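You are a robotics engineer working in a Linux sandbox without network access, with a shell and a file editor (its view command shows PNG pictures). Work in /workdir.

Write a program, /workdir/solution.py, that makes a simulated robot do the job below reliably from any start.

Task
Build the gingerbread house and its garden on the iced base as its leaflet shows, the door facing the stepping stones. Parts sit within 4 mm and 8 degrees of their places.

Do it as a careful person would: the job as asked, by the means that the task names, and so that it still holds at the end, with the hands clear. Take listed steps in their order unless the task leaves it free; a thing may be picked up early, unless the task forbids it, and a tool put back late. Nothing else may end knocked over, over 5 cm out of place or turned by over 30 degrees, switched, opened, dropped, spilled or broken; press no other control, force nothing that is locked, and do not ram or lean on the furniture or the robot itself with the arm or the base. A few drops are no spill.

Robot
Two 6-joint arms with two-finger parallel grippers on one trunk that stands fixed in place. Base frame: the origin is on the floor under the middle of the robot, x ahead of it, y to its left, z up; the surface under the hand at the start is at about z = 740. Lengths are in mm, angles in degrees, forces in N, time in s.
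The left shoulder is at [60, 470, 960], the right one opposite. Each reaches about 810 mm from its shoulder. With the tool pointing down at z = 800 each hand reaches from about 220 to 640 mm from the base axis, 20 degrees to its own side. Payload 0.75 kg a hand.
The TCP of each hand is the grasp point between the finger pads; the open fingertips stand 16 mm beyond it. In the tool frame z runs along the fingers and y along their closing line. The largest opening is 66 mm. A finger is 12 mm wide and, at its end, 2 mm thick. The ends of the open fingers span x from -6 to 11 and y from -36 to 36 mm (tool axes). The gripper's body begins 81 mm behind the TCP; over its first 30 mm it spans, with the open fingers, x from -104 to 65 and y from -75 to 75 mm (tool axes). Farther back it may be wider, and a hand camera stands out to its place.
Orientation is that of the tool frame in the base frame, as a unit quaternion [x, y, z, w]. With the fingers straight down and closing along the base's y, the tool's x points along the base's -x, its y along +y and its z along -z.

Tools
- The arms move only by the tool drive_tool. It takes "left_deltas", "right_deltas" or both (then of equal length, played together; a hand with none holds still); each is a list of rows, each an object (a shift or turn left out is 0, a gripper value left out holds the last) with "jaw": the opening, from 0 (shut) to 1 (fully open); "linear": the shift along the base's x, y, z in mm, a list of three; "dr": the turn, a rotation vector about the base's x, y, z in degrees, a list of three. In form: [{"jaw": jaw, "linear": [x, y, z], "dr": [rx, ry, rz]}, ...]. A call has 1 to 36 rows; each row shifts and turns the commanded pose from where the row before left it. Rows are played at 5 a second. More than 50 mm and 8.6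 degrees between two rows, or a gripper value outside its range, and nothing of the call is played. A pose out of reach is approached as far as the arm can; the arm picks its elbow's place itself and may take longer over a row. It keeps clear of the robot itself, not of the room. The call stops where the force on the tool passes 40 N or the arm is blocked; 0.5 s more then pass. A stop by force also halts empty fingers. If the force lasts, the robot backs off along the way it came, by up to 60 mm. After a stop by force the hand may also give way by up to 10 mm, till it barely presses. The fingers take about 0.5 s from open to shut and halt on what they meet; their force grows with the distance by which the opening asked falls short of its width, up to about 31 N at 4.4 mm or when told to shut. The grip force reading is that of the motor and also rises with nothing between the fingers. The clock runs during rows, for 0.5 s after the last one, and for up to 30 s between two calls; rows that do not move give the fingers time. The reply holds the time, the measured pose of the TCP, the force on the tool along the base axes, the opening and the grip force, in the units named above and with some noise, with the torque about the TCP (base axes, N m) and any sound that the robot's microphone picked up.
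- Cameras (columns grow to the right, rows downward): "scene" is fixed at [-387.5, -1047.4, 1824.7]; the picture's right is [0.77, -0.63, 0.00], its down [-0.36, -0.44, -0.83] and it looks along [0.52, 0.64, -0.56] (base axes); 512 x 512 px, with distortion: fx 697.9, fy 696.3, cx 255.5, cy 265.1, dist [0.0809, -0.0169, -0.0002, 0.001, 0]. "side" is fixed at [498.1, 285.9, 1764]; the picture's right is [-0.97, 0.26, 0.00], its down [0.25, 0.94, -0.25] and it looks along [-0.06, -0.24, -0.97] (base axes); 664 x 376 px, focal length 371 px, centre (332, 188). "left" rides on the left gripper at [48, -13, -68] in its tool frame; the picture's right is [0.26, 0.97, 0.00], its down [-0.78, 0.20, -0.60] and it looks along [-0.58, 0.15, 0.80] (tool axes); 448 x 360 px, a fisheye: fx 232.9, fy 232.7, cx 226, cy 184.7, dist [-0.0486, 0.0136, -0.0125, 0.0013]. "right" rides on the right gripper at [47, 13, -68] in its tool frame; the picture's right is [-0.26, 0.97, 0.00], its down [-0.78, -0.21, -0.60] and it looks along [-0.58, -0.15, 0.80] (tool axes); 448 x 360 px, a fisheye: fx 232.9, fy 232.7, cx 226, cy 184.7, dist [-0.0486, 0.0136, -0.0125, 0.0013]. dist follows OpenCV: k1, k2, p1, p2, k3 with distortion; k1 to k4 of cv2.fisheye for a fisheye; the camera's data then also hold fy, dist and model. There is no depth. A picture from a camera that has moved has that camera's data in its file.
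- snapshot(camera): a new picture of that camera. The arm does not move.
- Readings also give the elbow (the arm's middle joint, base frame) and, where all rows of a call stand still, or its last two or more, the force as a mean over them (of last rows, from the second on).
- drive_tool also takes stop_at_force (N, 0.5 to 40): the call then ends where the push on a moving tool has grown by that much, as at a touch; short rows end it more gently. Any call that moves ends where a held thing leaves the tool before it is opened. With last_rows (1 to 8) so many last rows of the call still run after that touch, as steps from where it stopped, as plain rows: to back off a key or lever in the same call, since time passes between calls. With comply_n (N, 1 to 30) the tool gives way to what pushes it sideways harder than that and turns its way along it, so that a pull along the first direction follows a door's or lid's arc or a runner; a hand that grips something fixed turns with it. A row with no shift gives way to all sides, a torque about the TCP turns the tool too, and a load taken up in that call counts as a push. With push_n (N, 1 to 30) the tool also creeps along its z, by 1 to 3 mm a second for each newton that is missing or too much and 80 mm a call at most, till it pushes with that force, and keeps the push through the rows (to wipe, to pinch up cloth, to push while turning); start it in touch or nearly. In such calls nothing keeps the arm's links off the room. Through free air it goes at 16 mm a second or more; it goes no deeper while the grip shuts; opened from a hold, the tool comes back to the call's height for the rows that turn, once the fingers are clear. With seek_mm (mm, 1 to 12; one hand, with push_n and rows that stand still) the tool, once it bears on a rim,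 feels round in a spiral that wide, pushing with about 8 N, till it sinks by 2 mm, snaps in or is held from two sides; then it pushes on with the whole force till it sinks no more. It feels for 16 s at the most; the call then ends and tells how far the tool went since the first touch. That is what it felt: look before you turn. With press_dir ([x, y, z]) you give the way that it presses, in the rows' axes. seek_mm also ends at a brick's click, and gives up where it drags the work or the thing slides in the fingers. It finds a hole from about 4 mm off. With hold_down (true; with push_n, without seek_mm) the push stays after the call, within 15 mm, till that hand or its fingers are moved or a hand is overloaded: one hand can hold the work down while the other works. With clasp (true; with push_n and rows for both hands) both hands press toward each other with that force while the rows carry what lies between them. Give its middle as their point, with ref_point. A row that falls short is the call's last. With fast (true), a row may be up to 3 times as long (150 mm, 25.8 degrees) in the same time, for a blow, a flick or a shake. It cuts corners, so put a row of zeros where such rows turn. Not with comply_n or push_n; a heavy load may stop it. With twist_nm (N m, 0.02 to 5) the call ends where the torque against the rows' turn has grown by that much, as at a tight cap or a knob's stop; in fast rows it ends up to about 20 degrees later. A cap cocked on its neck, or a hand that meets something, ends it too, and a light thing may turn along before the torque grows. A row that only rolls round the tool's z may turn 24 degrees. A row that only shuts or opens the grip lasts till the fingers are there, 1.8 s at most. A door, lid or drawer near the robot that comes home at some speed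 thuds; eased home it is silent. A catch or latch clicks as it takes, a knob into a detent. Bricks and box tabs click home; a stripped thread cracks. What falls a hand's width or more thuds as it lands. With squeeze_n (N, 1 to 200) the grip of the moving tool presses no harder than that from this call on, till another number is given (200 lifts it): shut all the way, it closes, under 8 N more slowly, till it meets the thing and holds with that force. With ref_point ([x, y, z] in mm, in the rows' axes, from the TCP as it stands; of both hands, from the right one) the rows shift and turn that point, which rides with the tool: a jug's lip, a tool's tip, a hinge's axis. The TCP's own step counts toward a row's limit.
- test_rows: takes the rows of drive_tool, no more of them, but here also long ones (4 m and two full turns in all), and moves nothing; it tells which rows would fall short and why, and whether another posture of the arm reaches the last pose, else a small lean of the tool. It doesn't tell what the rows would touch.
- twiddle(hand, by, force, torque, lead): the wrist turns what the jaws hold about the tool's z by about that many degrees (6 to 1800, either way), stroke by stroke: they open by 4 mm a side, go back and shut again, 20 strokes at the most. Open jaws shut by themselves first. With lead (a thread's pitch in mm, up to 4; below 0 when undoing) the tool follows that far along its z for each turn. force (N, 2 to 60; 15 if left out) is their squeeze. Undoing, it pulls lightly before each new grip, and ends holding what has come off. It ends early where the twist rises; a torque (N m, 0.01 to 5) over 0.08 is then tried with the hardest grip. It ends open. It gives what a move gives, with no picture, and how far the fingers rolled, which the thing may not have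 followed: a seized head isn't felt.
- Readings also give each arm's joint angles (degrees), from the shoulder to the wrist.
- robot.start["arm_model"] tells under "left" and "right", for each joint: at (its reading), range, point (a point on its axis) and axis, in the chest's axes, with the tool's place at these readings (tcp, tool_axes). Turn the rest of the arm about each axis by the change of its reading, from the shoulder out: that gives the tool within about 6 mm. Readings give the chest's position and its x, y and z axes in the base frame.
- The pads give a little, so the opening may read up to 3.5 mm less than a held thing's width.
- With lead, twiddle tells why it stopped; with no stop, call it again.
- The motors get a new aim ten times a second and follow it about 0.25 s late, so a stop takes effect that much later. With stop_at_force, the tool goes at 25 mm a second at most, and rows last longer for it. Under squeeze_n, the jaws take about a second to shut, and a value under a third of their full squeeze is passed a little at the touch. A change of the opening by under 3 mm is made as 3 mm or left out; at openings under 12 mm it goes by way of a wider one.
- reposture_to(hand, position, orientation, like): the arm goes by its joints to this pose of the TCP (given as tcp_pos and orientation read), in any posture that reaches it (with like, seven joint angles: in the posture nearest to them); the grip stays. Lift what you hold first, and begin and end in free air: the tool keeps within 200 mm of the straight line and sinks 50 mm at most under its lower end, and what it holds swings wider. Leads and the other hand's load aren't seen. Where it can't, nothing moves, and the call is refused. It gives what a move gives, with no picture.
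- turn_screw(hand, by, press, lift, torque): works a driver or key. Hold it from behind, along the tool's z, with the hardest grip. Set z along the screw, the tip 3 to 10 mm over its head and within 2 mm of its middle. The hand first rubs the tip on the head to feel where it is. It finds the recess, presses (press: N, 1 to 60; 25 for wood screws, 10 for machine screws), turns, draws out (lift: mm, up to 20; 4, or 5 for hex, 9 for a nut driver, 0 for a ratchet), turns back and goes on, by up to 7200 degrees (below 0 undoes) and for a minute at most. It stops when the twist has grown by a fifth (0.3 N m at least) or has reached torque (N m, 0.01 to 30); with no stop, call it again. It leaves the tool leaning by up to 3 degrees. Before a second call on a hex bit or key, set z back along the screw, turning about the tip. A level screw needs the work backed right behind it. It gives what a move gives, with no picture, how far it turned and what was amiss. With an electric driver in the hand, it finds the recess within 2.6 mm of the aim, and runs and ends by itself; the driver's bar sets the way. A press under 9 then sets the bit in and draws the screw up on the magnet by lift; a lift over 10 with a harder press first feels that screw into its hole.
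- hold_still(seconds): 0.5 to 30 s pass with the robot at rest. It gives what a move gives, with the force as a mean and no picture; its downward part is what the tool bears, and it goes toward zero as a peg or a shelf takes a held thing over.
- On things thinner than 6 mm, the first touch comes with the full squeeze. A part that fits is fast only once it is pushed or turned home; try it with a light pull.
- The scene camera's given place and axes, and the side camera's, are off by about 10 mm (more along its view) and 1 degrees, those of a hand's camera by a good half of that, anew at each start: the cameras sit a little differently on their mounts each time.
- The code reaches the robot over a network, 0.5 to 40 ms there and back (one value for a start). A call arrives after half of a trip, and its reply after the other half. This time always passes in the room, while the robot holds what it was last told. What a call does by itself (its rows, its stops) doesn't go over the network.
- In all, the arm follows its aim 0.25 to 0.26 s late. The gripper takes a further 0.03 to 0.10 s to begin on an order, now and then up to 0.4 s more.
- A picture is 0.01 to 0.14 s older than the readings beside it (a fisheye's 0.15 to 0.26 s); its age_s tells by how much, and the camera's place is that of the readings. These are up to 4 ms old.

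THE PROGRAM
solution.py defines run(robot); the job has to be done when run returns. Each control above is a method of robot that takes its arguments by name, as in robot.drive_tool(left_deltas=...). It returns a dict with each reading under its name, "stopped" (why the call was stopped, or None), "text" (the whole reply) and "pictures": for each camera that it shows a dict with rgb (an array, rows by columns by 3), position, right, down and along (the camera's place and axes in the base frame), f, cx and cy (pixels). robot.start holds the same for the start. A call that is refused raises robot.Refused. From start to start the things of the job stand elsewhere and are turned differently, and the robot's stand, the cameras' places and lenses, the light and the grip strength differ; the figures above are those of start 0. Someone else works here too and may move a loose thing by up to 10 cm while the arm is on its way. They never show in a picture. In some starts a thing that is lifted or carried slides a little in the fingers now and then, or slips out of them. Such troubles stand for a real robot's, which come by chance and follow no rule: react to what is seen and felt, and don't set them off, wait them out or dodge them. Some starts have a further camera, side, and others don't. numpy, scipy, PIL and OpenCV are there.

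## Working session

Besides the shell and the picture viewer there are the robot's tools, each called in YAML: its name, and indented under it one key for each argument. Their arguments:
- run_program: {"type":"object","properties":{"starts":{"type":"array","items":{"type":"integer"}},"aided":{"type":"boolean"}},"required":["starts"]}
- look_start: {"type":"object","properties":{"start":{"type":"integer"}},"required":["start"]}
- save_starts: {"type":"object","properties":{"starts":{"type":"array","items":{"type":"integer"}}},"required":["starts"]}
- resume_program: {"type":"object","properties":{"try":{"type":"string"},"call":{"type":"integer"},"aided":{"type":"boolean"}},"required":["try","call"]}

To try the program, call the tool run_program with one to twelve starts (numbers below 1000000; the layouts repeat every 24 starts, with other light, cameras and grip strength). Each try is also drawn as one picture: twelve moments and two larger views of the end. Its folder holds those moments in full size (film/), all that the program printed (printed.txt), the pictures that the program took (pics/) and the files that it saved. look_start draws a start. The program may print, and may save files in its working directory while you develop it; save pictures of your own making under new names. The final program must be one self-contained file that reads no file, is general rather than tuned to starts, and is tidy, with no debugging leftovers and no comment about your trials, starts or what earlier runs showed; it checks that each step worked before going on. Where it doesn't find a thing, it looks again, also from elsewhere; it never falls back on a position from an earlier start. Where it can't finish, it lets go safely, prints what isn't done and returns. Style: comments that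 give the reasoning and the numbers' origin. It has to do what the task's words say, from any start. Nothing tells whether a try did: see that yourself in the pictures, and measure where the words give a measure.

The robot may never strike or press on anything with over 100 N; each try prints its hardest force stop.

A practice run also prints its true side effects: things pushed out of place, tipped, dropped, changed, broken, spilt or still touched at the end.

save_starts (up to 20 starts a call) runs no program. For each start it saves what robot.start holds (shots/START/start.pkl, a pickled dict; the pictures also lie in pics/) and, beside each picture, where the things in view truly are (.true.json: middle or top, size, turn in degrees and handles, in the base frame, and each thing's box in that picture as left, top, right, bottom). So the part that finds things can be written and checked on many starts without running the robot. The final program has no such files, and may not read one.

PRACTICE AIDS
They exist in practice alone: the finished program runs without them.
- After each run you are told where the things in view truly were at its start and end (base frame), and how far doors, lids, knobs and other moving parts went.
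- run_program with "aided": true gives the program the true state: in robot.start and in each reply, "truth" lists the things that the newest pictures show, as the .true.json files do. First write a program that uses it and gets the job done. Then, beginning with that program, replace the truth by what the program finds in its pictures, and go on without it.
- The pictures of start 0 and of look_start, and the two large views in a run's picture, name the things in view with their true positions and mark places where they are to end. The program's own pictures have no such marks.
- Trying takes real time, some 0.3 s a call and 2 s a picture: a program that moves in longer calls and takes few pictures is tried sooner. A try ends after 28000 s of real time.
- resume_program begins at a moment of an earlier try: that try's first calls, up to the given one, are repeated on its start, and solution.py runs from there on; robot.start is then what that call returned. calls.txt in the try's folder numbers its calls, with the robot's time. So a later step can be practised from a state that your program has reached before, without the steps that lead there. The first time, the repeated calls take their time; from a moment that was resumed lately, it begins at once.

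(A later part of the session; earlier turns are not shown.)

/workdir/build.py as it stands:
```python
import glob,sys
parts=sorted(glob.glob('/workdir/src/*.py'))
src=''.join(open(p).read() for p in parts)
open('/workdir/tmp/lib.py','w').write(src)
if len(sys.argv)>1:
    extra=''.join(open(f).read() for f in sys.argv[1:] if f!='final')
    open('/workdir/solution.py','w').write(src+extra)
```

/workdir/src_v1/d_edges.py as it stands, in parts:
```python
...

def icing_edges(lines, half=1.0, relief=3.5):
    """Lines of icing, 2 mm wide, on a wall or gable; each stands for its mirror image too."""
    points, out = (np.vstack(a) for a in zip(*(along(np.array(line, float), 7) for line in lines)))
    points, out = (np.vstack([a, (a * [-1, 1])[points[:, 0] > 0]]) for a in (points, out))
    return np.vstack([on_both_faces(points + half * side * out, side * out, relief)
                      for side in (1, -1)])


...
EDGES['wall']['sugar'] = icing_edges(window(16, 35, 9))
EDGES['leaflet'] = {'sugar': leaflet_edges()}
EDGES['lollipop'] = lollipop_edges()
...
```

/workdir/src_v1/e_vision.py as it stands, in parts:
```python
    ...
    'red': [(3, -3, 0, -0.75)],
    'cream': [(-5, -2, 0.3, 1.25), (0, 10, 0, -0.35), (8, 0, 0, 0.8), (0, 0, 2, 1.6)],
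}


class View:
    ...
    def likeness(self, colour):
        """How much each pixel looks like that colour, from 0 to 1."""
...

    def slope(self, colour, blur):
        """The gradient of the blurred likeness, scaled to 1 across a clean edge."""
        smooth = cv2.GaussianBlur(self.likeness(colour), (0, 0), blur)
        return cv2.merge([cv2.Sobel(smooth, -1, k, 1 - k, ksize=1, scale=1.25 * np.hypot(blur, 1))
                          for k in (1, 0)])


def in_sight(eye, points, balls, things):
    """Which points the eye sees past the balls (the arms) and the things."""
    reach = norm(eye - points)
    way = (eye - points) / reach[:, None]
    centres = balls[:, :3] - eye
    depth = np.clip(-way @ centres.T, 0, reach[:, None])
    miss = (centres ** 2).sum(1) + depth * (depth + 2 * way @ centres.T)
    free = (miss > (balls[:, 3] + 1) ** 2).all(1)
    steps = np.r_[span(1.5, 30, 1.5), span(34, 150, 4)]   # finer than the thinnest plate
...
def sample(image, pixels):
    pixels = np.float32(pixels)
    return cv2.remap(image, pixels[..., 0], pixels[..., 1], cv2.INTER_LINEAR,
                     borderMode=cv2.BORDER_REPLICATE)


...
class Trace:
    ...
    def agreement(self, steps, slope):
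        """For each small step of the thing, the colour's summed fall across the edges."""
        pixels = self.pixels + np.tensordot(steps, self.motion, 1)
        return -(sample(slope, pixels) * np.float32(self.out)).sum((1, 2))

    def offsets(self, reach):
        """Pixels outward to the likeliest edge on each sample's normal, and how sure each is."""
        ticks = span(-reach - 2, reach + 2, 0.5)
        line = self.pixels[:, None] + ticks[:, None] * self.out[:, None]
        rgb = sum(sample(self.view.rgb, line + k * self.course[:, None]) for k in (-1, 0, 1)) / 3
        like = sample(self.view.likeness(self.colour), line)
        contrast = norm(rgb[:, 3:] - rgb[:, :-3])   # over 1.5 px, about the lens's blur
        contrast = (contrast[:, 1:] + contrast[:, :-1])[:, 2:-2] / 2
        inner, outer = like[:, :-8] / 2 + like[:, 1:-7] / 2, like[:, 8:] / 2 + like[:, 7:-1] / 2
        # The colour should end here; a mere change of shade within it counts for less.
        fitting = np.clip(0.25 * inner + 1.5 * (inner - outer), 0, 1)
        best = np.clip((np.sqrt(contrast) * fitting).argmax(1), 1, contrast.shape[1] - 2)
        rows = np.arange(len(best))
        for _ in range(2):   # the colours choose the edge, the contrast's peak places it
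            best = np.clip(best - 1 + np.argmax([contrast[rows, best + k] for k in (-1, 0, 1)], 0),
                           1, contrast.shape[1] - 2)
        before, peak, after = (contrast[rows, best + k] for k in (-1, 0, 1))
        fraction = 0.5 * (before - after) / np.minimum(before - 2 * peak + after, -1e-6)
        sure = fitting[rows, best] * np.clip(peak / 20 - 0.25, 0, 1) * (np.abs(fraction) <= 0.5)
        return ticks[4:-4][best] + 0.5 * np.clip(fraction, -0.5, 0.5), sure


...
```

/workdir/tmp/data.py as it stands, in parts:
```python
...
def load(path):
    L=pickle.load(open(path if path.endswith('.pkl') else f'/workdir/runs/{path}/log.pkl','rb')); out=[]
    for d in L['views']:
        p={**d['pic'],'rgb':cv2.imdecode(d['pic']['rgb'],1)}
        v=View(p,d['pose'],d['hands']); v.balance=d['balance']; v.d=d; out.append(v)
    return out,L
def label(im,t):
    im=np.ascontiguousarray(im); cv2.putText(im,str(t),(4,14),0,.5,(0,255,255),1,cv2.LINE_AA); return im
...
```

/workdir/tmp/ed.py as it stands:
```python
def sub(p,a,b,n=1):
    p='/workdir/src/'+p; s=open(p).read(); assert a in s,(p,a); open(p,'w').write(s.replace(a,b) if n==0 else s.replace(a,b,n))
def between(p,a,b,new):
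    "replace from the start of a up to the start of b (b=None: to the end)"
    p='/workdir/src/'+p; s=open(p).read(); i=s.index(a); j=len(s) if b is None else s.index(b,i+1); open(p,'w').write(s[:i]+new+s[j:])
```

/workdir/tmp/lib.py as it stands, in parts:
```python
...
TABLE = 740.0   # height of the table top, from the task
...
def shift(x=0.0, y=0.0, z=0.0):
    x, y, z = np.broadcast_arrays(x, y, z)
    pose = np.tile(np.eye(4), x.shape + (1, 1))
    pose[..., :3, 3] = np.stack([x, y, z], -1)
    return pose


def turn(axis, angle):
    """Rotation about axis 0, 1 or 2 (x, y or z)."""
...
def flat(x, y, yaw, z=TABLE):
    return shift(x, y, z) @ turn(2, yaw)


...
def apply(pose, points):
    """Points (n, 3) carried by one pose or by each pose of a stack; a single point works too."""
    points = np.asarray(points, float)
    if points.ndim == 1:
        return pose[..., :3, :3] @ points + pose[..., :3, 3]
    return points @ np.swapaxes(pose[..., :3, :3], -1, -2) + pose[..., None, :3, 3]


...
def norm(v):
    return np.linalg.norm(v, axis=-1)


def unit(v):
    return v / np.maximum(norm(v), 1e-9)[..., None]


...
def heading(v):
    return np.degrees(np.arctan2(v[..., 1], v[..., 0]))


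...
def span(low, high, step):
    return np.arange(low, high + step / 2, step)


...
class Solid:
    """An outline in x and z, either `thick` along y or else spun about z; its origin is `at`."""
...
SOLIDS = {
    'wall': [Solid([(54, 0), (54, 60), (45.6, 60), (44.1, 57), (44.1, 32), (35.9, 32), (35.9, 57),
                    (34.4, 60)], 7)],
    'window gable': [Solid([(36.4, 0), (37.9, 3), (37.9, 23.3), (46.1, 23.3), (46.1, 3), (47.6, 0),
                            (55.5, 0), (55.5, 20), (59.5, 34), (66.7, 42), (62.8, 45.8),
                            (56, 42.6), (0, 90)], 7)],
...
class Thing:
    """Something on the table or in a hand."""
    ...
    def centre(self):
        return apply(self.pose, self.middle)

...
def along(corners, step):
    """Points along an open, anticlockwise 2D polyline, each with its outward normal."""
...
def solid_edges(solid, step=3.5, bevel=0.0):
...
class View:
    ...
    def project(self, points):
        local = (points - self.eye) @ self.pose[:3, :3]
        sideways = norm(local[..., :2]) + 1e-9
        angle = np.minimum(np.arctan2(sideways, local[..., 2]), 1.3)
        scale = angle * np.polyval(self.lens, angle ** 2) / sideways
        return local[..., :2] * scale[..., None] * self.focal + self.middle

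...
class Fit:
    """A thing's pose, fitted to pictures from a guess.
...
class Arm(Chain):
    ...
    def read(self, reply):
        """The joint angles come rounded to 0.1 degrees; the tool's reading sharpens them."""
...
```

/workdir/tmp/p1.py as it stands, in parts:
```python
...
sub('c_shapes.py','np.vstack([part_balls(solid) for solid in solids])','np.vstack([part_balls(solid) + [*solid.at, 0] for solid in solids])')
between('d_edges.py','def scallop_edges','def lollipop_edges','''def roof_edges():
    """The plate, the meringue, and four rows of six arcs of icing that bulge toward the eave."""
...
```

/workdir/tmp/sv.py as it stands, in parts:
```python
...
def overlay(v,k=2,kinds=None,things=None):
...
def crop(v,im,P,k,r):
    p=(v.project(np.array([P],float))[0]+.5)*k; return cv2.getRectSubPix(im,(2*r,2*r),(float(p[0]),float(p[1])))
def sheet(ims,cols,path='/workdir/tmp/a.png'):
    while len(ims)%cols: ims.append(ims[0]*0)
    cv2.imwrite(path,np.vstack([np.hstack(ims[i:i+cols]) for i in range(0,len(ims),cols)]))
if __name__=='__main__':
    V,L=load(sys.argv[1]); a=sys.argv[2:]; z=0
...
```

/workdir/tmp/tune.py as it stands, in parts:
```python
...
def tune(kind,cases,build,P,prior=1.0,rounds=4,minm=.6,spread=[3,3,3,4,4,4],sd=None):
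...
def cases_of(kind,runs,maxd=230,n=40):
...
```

View /workdir/tmp/a.png

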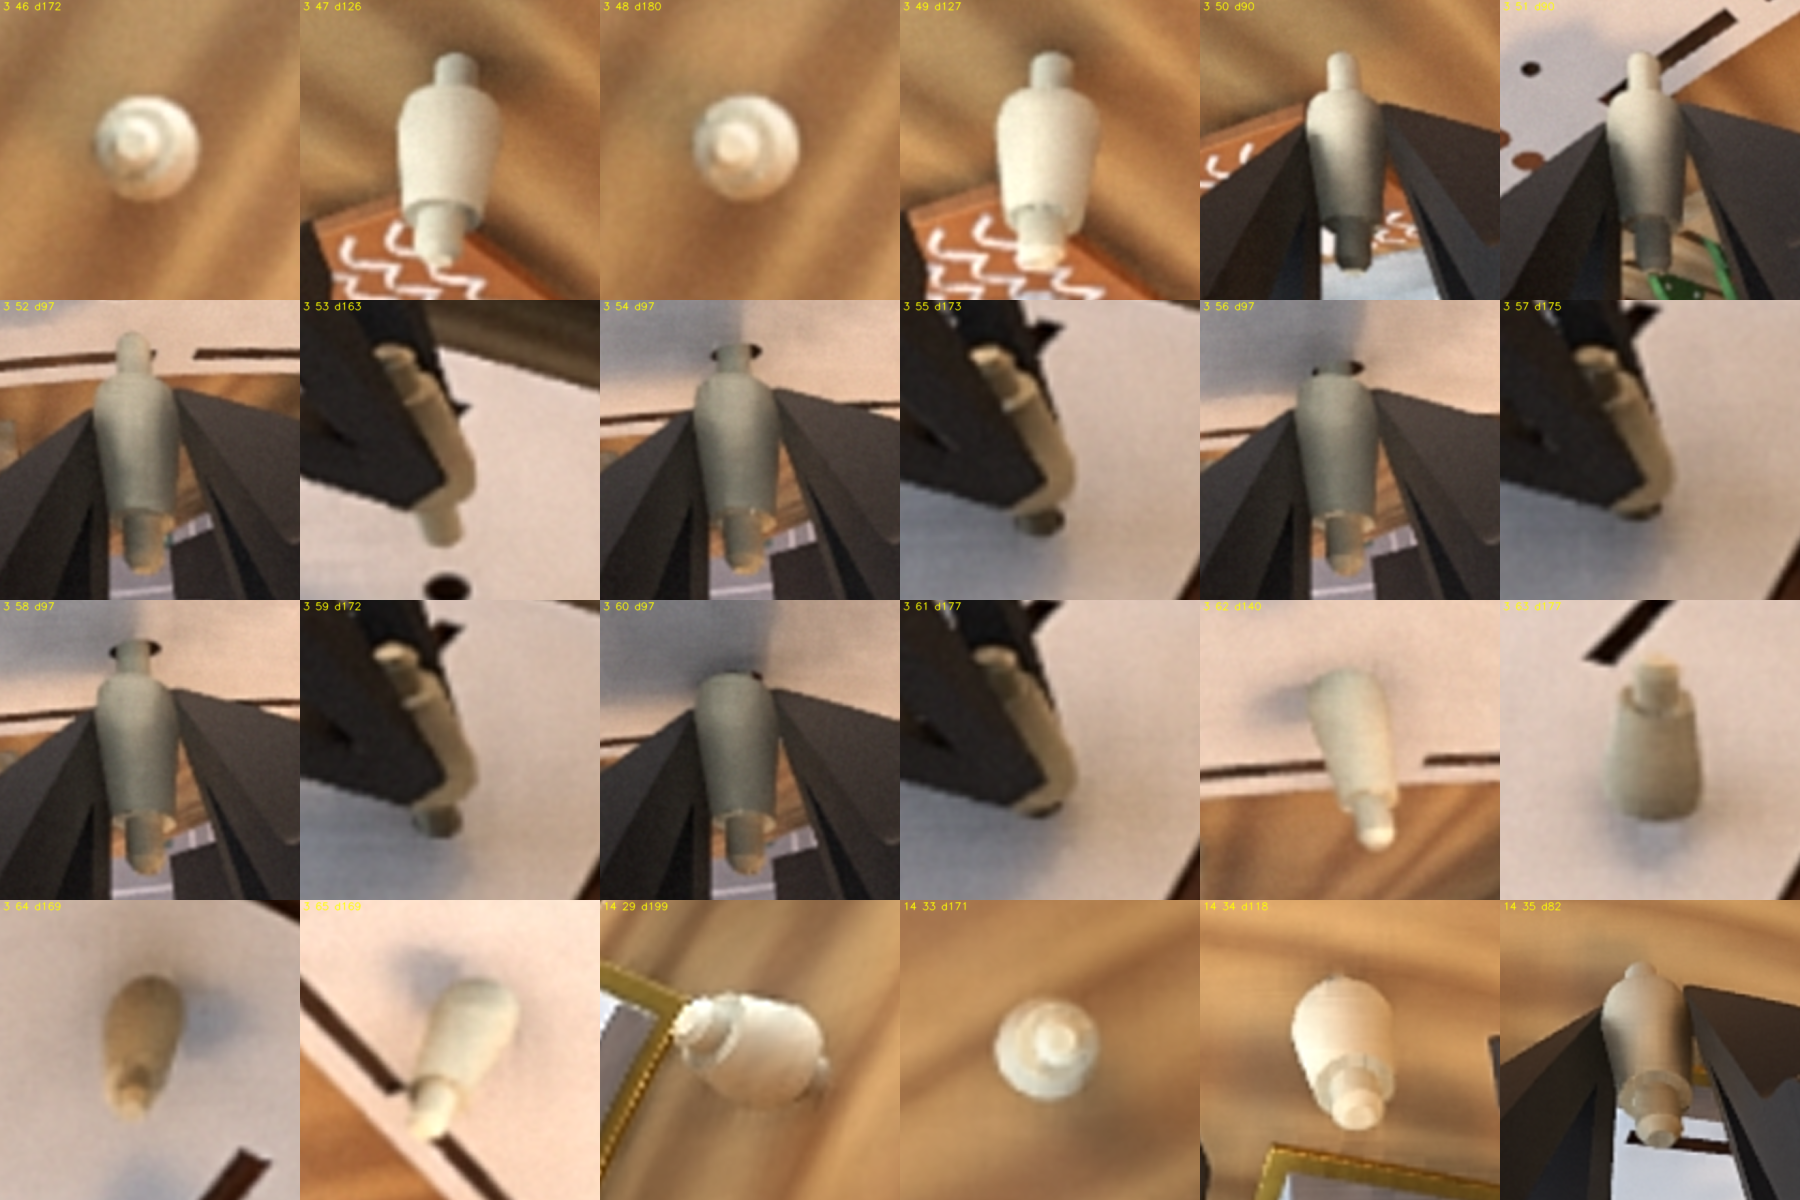

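```bash
cd /workdir && rm -rf src_v1 && cp -r src src_v2 && cd tmp && python3 - <<'E'
from ed import *
sub('e_vision.py','''    def slope(self, colour, blur):
        """The gradient of the blurred likeness, scaled to 1 across a clean edge."""
        smooth = cv2.GaussianBlur(self.likeness(colour), (0, 0), blur)
        return cv2.merge([cv2.Sobel(smooth, -1, k, 1 - k, ksize=1, scale=1.25 * np.hypot(blur, 1))
                          for k in (1, 0)])
''','''    def slope(self, colour, blur):
        """The gradient of the blurred likeness, scaled to 1 across a clean edge.

        For the FICKLE colour any change counts: this gives its gradient's xx, 2 xy and yy.
        """
        image = np.log(self.rgb + 20) if colour == FICKLE else self.likeness(colour)
        smooth = cv2.GaussianBlur(image, (0, 0), blur)
        x, y = (cv2.Sobel(smooth, -1, k, 1 - k, ksize=1, scale=1.25 * np.hypot(blur, 1))
                for k in (1, 0))
        if colour != FICKLE:
            return cv2.merge([x, y])
        products = cv2.merge([(x * x).sum(-1), 2 * (x * y).sum(-1), (y * y).sum(-1)])
        size = np.sqrt(products[..., :1] + products[..., 2:]) + 1e-6
        return products / size / (size + 0.4)
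''')
sub('e_vision.py','''(0, 0, 2, 1.6)],
}
''','''(0, 0, 2, 1.6)],
}
FICKLE = 'cream'   # it takes on the tint of what is near: grey by the fingers, tan by the table
''')
sub('e_vision.py','''        return -(sample(slope, pixels) * np.float32(self.out)).sum((1, 2))
''','''        x, y = np.float32(self.out.T)
        weights = np.c_[x * x, x * y, y * y] if self.colour == FICKLE else -np.c_[x, y]
        return (sample(slope, pixels) * weights).sum((1, 2))
''')
sub('e_vision.py','''1.5 * (inner - outer), 0, 1)
''','''1.5 * (inner - outer), 0.6 * (self.colour == FICKLE), 1)
''')
E
python3 ../build.py; cat > t5.py <<'E'
from tune import *
def prof(P): return [(P['rp']-P['c'],0),(P['rp'],P['c']),(P['rp'],9),(P['r1'],9),(P['r1b'],11),(P['r2'],14.5),(P['r2b'],22),(P['r3'],P['h3']),(P['rq'],P['h3']),(P['rq'],P['H']-P['c2']),(P['rq']-P['c2'],P['H'])]
def stem(P): 
    s=Solid(prof(P)); return {'cream':solid_edges(s,2.5)}
P=dict(rp=3.7,c=1.3,r1=7,r1b=8,r2=8.4,r2b=7.6,r3=6.1,h3=33,rq=3.6,H=42,c2=1.4)
S.SOLIDS['stem']=[Solid([(a-.4,b) for a,b in prof(P)])]
cs=[]
for run,groups in (('024_start3',[(46,47,49),(50,51),(52,53),(54,55),(58,59),(60,61),(62,63,64,65)]),('024_start14',[(29,33,34),(35,36),(58,59),(60,),(65,66,67)[1:]])):
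    V,L=load(run)
    for g in groups:
        d=V[g[-1]].d; T=[Thing(a,p) for a,p,_,_ in d['things']]; t=[t for t in T if t.kind=='stem'][0]
        if g in ((50,51),(35,36)):
            for i in g:
                T=[Thing(a,p) for a,p,_,_ in V[i].d['things']]; t=[t for t in T if t.kind=='stem'][0]; cs.append((t.pose,[V[i]],[o for o in T if o is not t]))
        else: cs.append((t.pose,[V[i] for i in g],[o for o in T if o is not t]))
P,cs=tune('stem',cs,stem,P,spread=[2,2,2,5,5,1],minm=.5,rounds=5)
ims=[]
for pose,views,oth in cs:
    for v in views:
        t=Thing('stem',pose); d=norm(t.centre-v.eye); k=d/28
        ims.append(cv2.resize(crop(v,overlay(v,k,['stem'],[t]+oth),t.centre,k,220),(260,260),interpolation=cv2.INTER_AREA))
sheet(ims[:28],7)
E
python3 t5.py
```

```text
stem 14 match 0.49 used 6 pxbias 0.07 rp=3.26(0.09) c=1.01(0.35) r1=7.15(0.17) r1b=8.23(0.13) r2=8.64(0.03) r2b=7.77(0.11) r3=6.09(0.09) h3=33.75(0.23) rq=3.54(0.07) H=41.84(0.26) c2=1.75(0.16)
```

View /workdir/tmp/a.png

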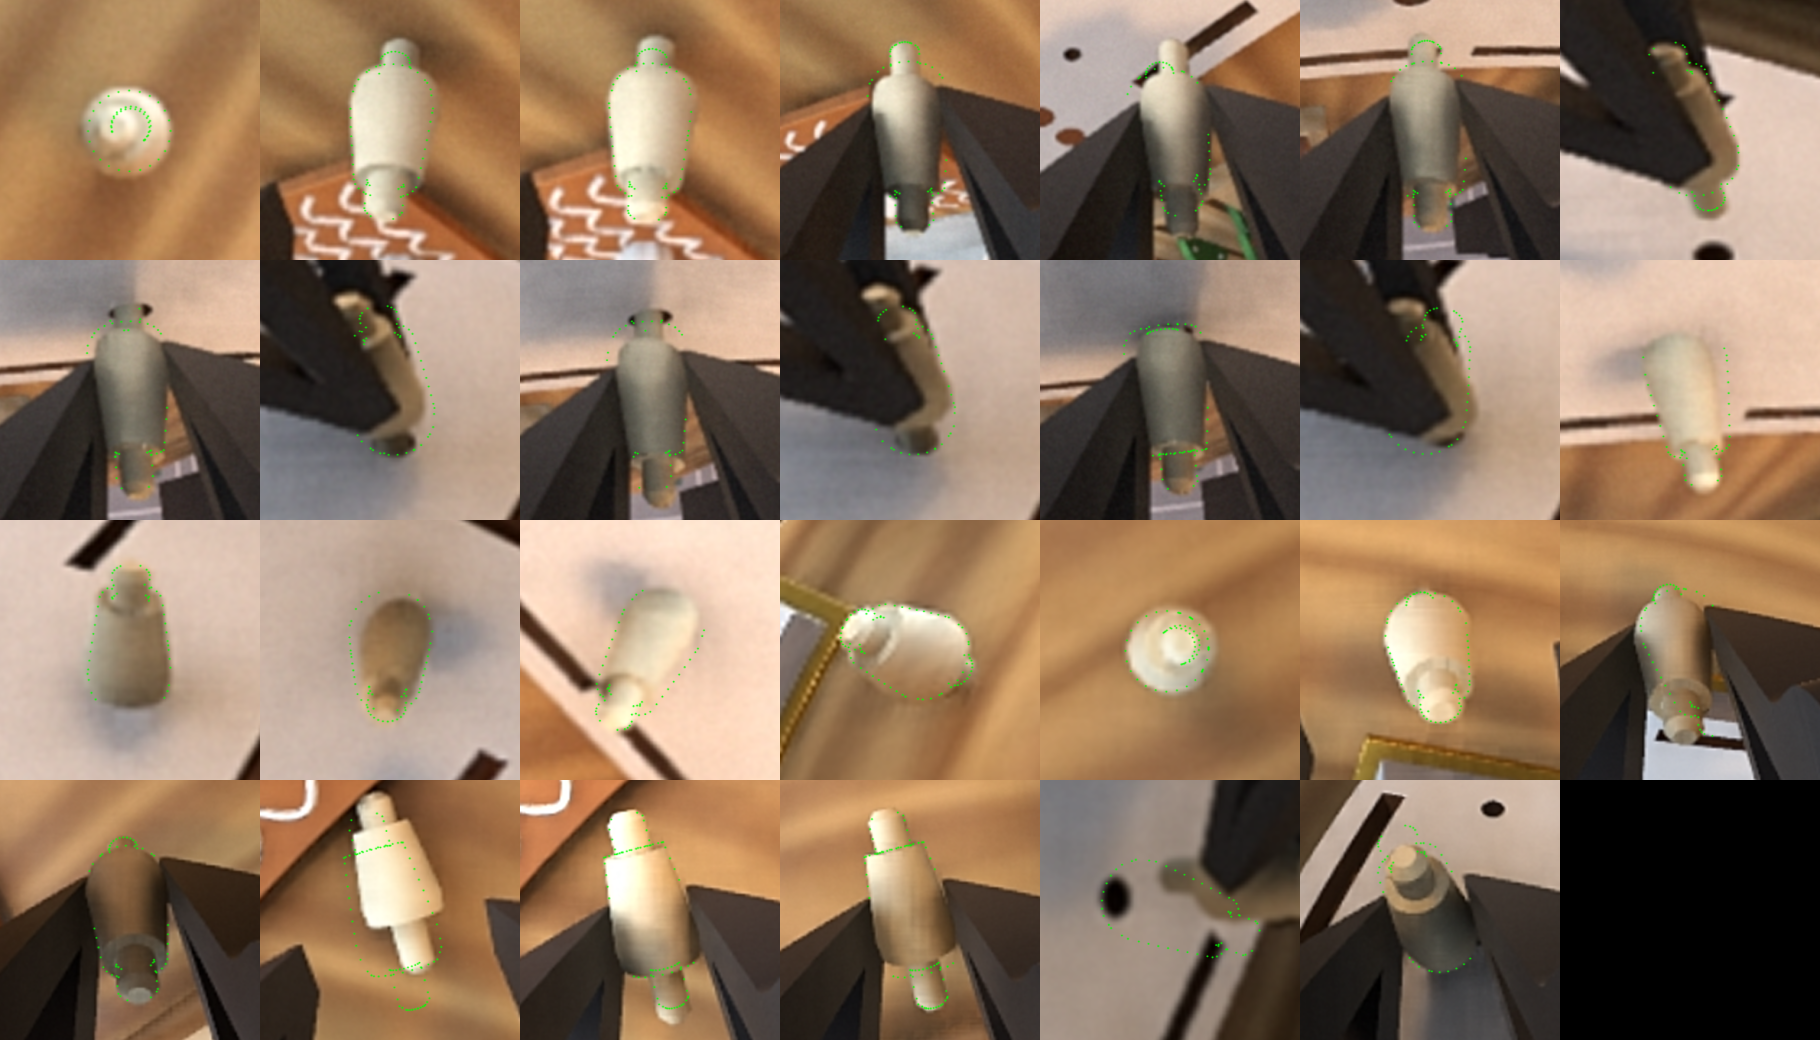

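```bash
cd /workdir/tmp && cat > st3.py <<'E'
from sv import *
def rect(v,P,w=30,k=14):
    xs=span(-w,w,1/k); g=np.stack(np.broadcast_arrays(xs,-xs[:,None],0*xs),-1)
    im=np.uint8(cv2.remap(v.rgb[...,::-1].copy(),*np.float32(np.moveaxis(v.project(apply(P,g.reshape(-1,3))).reshape(len(xs),len(xs),2),-1,0)),cv2.INTER_CUBIC).clip(0,255))
    for a in range(-w,w+1,5):
        for b in range(-w,w+1,5): cv2.circle(im,((a+w)*k,(b+w)*k),2 if a%10==0==b%10 else 1,(255,0,0),-1)
    return im
if __name__=='__main__':
  V,L=load('024_start14'); ims=[]
  for i in (58,57):
    v=V[i]; t=[Thing(a,p) for a,p,_,_ in V[58].d['things'] if a=='stem'][0]
    print(v.eye-t.centre,t.pose.round(2),V[58].d['things'][0][1][2,3])
    ims.append(rect(v,flat(*t.centre[:2],heading(t.pose[:3,2])-90,TABLE+6)))
  sheet(ims,2)
E
python3 st3.py
```

```text
[-31.76  -5.88 122.77] [[   0.51   -0.13   -0.85  328.86]
 [  -0.86   -0.08   -0.51 -157.12]
 [  -0.      0.99   -0.15  748.34]
 [   0.      0.      0.      1.  ]] 740.4072173862659
[ -5.16 -12.19 170.6 ] [[   0.51   -0.13   -0.85  328.86]
 [  -0.86   -0.08   -0.51 -157.12]
 [  -0.      0.99   -0.15  748.34]
 [   0.      0.      0.      1.  ]] 740.4072173862659
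```

View /workdir/tmp/a.png

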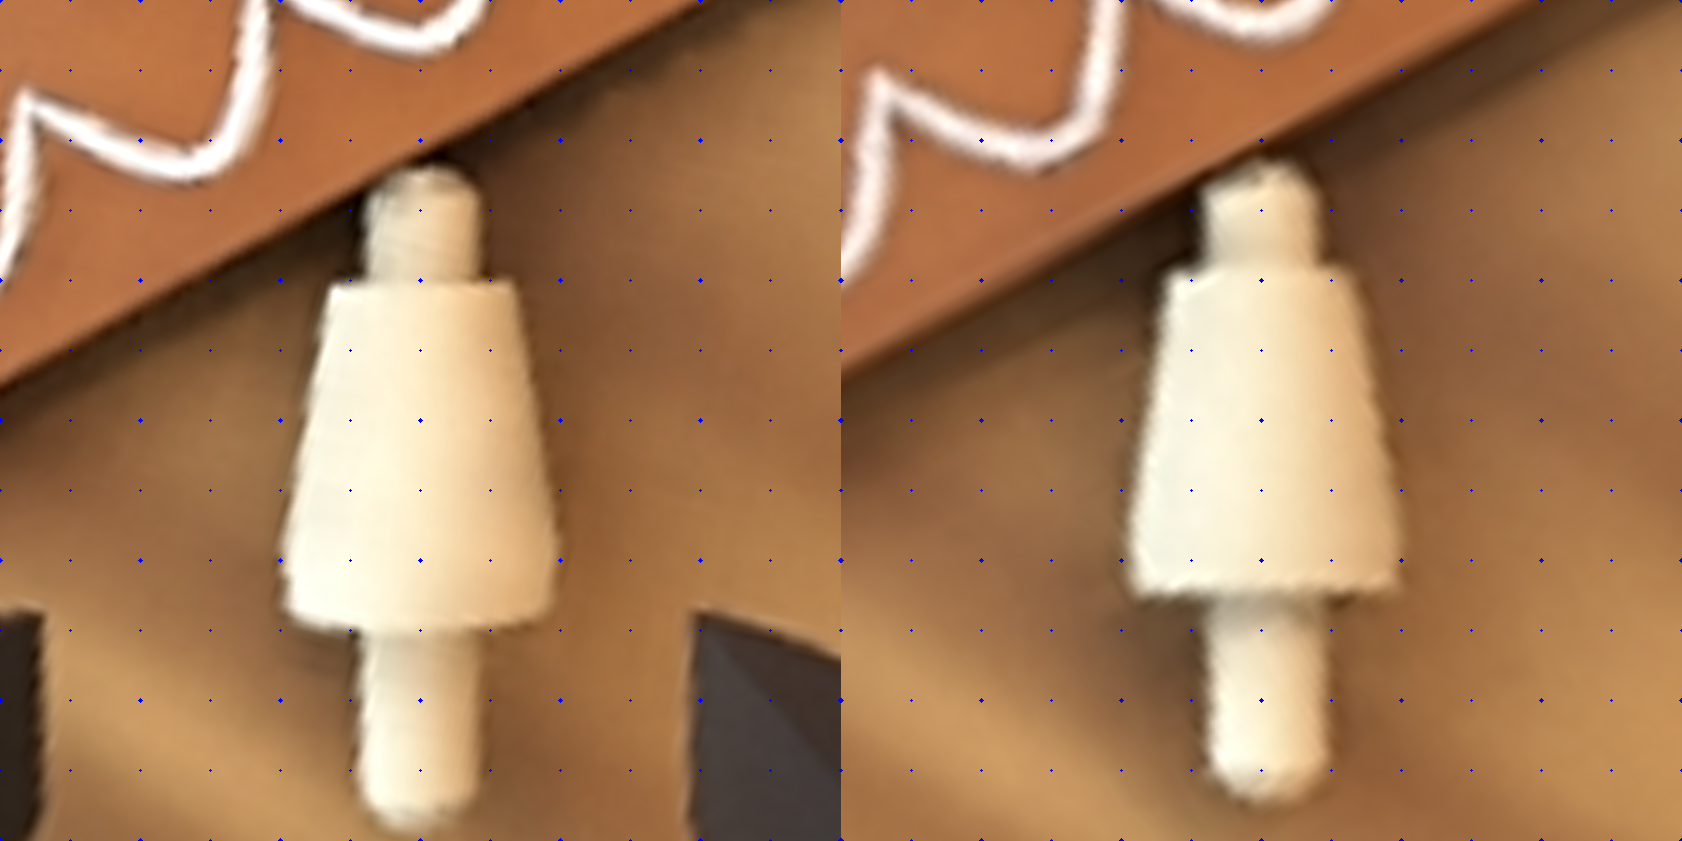

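```bash
cd /workdir/tmp && python3 - <<'E'
s=open('t5.py').read()
import re
s=s.replace(s[s.index('def prof'):s.index('def stem')],"def prof(P): return [(P['rp']-P['c'],0),(P['rp'],2),(P['rp'],P['h1']),(P['r1'],P['h1']),(P['r2'],P['h2']),(P['r3'],P['h3']),(P['rq'],P['h3']),(P['rq'],P['H']-2),(P['rq']-P['c2'],P['H'])]\n")
s=s.replace(s[s.index('P=dict'):s.index('S.SOLIDS')],"P=dict(rp=3.9,c=1.3,h1=14,r1=8.8,h2=18,r2=9.2,r3=6.3,h3=36.5,rq=3.9,H=44.5,c2=1.4)\n")
s=s.replace("cs.append((t.pose,","cs.append((t.pose@shift(z=-3),").replace("(58,59),(60,),(65,66,67)[1:]","(57,58),(59,),(60,),(66,),(67,)").replace("spread=[2,2,2,5,5,1],minm=.5","spread=[3,3,3,7,7,7],minm=.55")
open('t5.py','w').write(s)
E
python3 t5.py
```

```text
stem 16 match 0.61 used 9 pxbias -0.14 rp=4.02(0.09) c=1.36(0.17) h1=13.70(0.15) r1=9.05(0.10) h2=19.08(0.54) r2=9.31(0.12) r3=6.49(0.09) h3=35.88(0.19) rq=4.06(0.08) H=43.86(0.20) c2=1.69(0.18)
```

View /workdir/tmp/a.png

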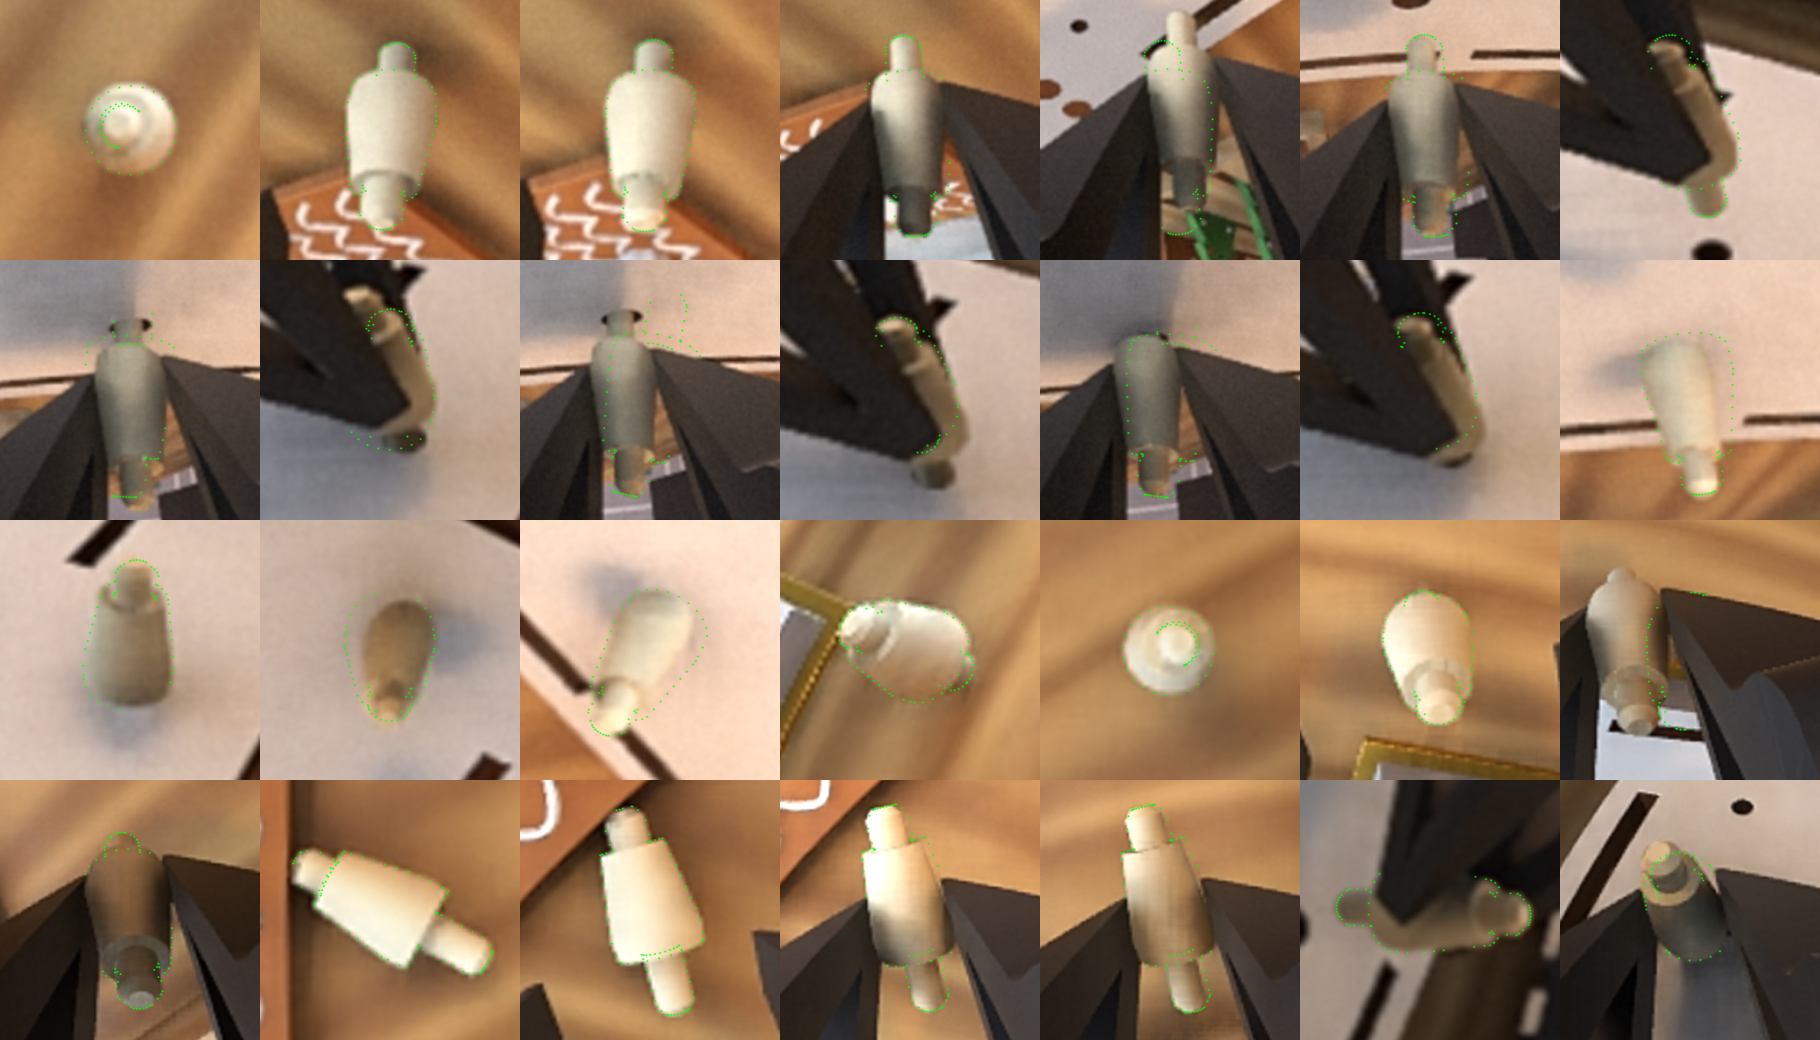

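```bash
cd /workdir/tmp && python3 - <<'E'
from ed import *
between('c_shapes.py',"    'stem': [Solid","    'cap': [Solid","""    'stem': [Solid([(2.6, 0), (4, 2), (4, 14), (9, 14), (9.3, 19), (6.5, 36), (4, 36), (4, 42),
                    (2.4, 44)])],
""")
E
python3 ../build.py; cat > st4.py <<'E'
from tune import *
from st3 import rect
ims=[]
for kind,h,w in (('fence',19,30),('footed tree',35,40),('pointed tree',37,40)):
    cs=cases_of(kind,['024_start20','024_start13'],200,200)
    cs=sorted(cs,key=lambda c:norm(c[0][:3,3]-c[1][0].eye)/abs(unit(c[1][0].eye-c[0][:3,3])@c[0][:3,1]))[:4]
    for pose,vs,O in cs:
        f=Fit(kind,pose,vs,[2,2,2,3,3,3],O); v=vs[0]; side=np.sign((v.eye-pose[:3,3])@pose[:3,1])
        ims.append(label(cv2.resize(rect(v,f.pose@shift(0,3.2*side,h)@turn(0,90),w,8),(450,450)),'%.2f'%f.match))
sheet(ims,4)
E
python3 st4.py
```

```text
(no output)
```

View /workdir/tmp/a.png

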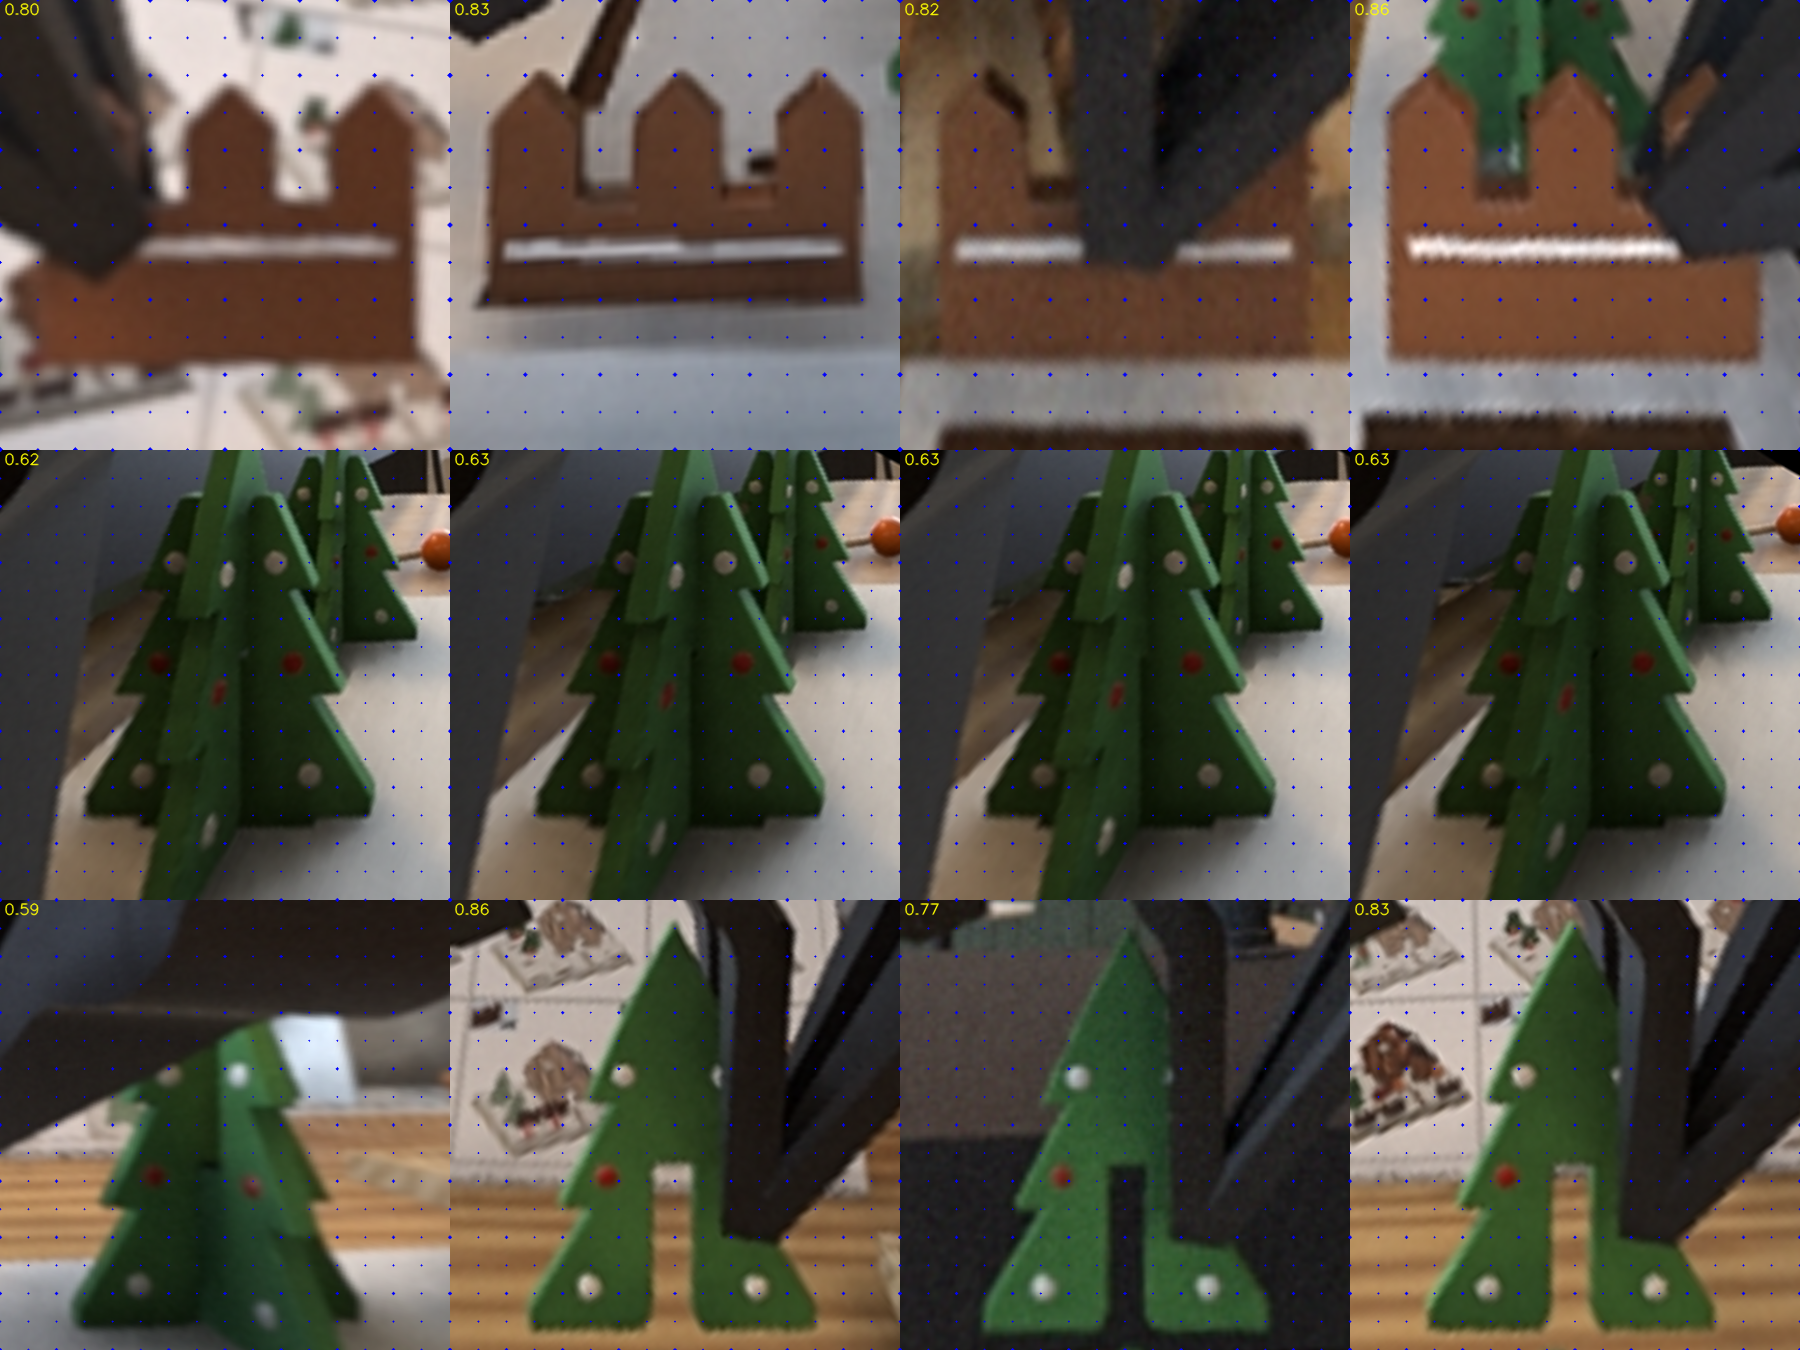

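```bash
cd /workdir/tmp && python3 - <<'E'
from ed import *
sub('d_edges.py',"""def icing_edges(lines, half=1.0, relief=3.5):
    \"\"\"Lines of icing, 2 mm wide, on a wall or gable; each stands for its mirror image too.\"\"\"
    points, out = (np.vstack(a) for a in zip(*(along(np.array(line, float), 7) for line in lines)))""","""def icing_edges(lines, half=1.0, relief=3.5, step=7.0):
    \"\"\"Lines of icing, 2 mm wide, on a plate; each stands for its mirror image too.\"\"\"
    points, out = map(np.vstack, zip(*(along(np.array(line, float), step) for line in lines)))""")
sub('d_edges.py',"EDGES['leaflet'] =","EDGES['fence']['sugar'] = icing_edges([[(0, 15.8), (22, 15.8)]], 1.1, 3.1, 4.0)\nEDGES['leaflet'] =")
E
python3 ../build.py; grep -n "roof\|stick\|TODO" ../runs/024_start17/note.txt | cut -c1-190 | tail -32; grep -n "roof\|stick\|TODO" ../runs/024_start5/note.txt | cut -c1-190 | head -30
```

```text
1:[ 126  118  23] confirm roof [ 549. -212.  757.] 0.8 0.95
2:[ 136  124  24] confirm roof [ 658. -205.  756.] 0.77 0.94
3:[ 146  130  25] confirm candy stick [ 447. -249.  763.] 0.71 0.86
9:[ 182  160  30] prepare missing [] ['base [541.  38. 749.]', 'leaflet [848.  32. 875.]', 'rack [514. 313. 748.]', 'block [ 420. -248.  750.]', 'roof [ 550. -212.  757.]', 'roof [ 659. -206
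105:[ 706  710 120] inspect roof [ 550. -212.  757.]m0.96 n237 [-0.3  0.5  0.  -0.5 -0.7 -0.3]
109:[ 717  725 122] pick True roof [ 551. -209.  777.] right tilt 20 gap 16.8 slack 30
112:[ 734  742 125] lower roof right tilt 24 slack 33
117:[ 750  756 129] verify SEATED roof [365.  31. 834.]m0.78 n262 [-0.2 -2.4 -0.2 -0.7  0.2 -0.2]
118:[ 754  761 130] inspect roof [ 659. -207.  757.]m0.96 n227 [-0.4 -0.4 -0.3 -0.2 -0.3 -0.1]
122:[ 767  777 132] pick True roof [ 661. -209.  774.] right tilt 53 gap 16.2 slack 13
127:[ 788  798 135] lower roof right tilt 18 slack 11
132:[ 817  827 142] verify TROUBLE the roof is not at its place [('verify', 2221)]
136:[ 853  877 153] confirm roof [383. 172. 756.] 0.44 None
137:[ 855  877 153] take_stock missing ['roof']
138:[ 855  877 153] step TROUBLE no roof can be found [('step', 2253), ('build_in', 2242)]
142:[ 893  929 164] confirm roof [378. 172. 759.] 0.39 0.46
144:[ 895  932 165] inspect roof [379. 177. 770.]m0.92 n238 [  1.4   4.6   9.2 -20.8   4.   -0.4]
148:[ 907  949 167] pick True roof [379. 179. 789.] left tilt 7 gap 16.8 slack 37
152:[ 920  960 170] lower roof left tilt 13 slack 43
157:[ 933  975 174] verify SEATED roof [370. 104. 834.]m0.92 n250 [ 1.1  2.9 -0.4  0.5 -0.1  0.1]
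158:[ 936  980 175] inspect candy stick [ 448. -248.  763.]m0.85 n126 [ 0.   0.3  1.   0.2  0.  -0.1]
162:[ 946  994 177] pick True candy stick [ 448. -248.  787.] right tilt 0 gap 7.8 slack 38
165:[ 964 1017 180] lower candy stick right tilt 16 slack 19
171:[ 988 1035 184] verify SEATED candy stick [367.  67. 856.]m0.67 n225 [ 1.1 -1.6 -2.5  0.1 -0.1 -0.5]
172:[ 994 1044 184] TODO []
1:[ 116  116  23] confirm roof [ 678. -191.  757.] 0.93 0.94
2:[ 128  122  24] confirm roof [ 556. -153.  757.] 0.9 0.92
3:[ 141  129  25] confirm candy stick [ 478. -176.  764.] 0.72 0.79
8:[ 184  152  29] prepare missing [] ['base [547.  74. 749.]', 'leaflet [842. 107. 875.]', 'rack [488. 366. 748.]', 'block [ 450. -176.  750.]', 'roof [ 679. -191.  757.]', 'roof [ 556. -153
106:[ 689  672 114] inspect roof [ 556. -153.  757.]m0.95 n237 [ 0.2 -0.4 -0.8 -0.6 -0.6 -0.1]
110:[ 701  690 116] pick True roof [ 558. -151.  775.] right tilt 20 gap 16.7 slack 24
113:[ 721  706 119] lower roof right tilt 25 slack 29
118:[ 742  722 123] verify SEATED roof [356.  63. 834.]m0.87 n438 [ 1.9 -1.1  0.3 -0.4 -0.1 -0. ]
119:[ 745  726 124] inspect roof [ 679. -192.  757.]m0.94 n229 [-0.2 -0.7  0.3 -0.4 -0.4 -0.1]
123:[ 760  747 126] pick True roof [ 682. -191.  777.] right tilt 38 gap 16.3 slack 15
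126:[ 777  765 128] inspect roof [544.   1. 757.]m0.95 n231 [-5.7  1.   1.4 -0.1 -0.1  0.1]
130:[ 793  788 130] pick True roof [545.   1. 771.] left tilt 33 gap 16.7 slack 12
134:[ 807  802 133] lower roof left tilt 19 slack 29
139:[ 824  816 137] verify SEATED roof [359. 135. 834.]m0.86 n264 [-0.7  3.1 -0.   0.6 -0.  -0.1]
140:[ 827  821 138] inspect candy stick [ 479. -176.  762.]m0.82 n134 [ 0.7 -0.4 -0.1 -0.5  0.   0.1]
144:[ 839  835 140] pick True candy stick [ 479. -177.  787.] right tilt 10 gap 7.6 slack 30
147:[ 857  857 143] step TROUBLE the candy stick does not sit right in the hand [('step', 2253), ('build_in', 2232), ('seat', 2042), ('suited', 2020)]
152:[ 900  900 152] step TROUBLE no free spot for the candy stick [('step', 2253), ('build_in', 2236), ('plan_put_down', 1775)]
157:[ 935  935 160] step TROUBLE no free spot for the candy stick [('step', 2253), ('build_in', 2236), ('plan_put_down', 1775)]
162:[ 973  978 169] step TROUBLE no free spot for the candy stick [('step', 2253), ('build_in', 2236), ('plan_put_down', 1775)]
167:[1008 1013 177] step TROUBLE no free spot for the candy stick [('step', 2253), ('build_in', 2236), ('plan_put_down', 1775)]
172:[1048 1049 185] step TROUBLE no free spot for the candy stick [('step', 2253), ('build_in', 2236), ('plan_put_down', 1775)]
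177:[1091 1090 194] step TROUBLE no free spot for the candy stick [('step', 2253), ('build_in', 2236), ('plan_put_down', 1775)]
182:[1126 1127 202] step TROUBLE no free spot for the candy stick [('step', 2253), ('build_in', 2236), ('plan_put_down', 1775)]
187:[1160 1164 210] step TROUBLE no free spot for the candy stick [('step', 2253), ('build_in', 2236), ('plan_put_down', 1775)]
192:[1202 1203 219] step TROUBLE no free spot for the candy stick [('step', 2253), ('build_in', 2236), ('plan_put_down', 1775)]
197:[1238 1238 227] step TROUBLE no free spot for the candy stick [('step', 2253), ('build_in', 2236), ('plan_put_down', 1775)]
202:[1281 1281 236] step TROUBLE no free spot for the candy stick [('step', 2253), ('build_in', 2236), ('plan_put_down', 1775)]
203:[1281 1281 236] TODO ['candy stick']
```

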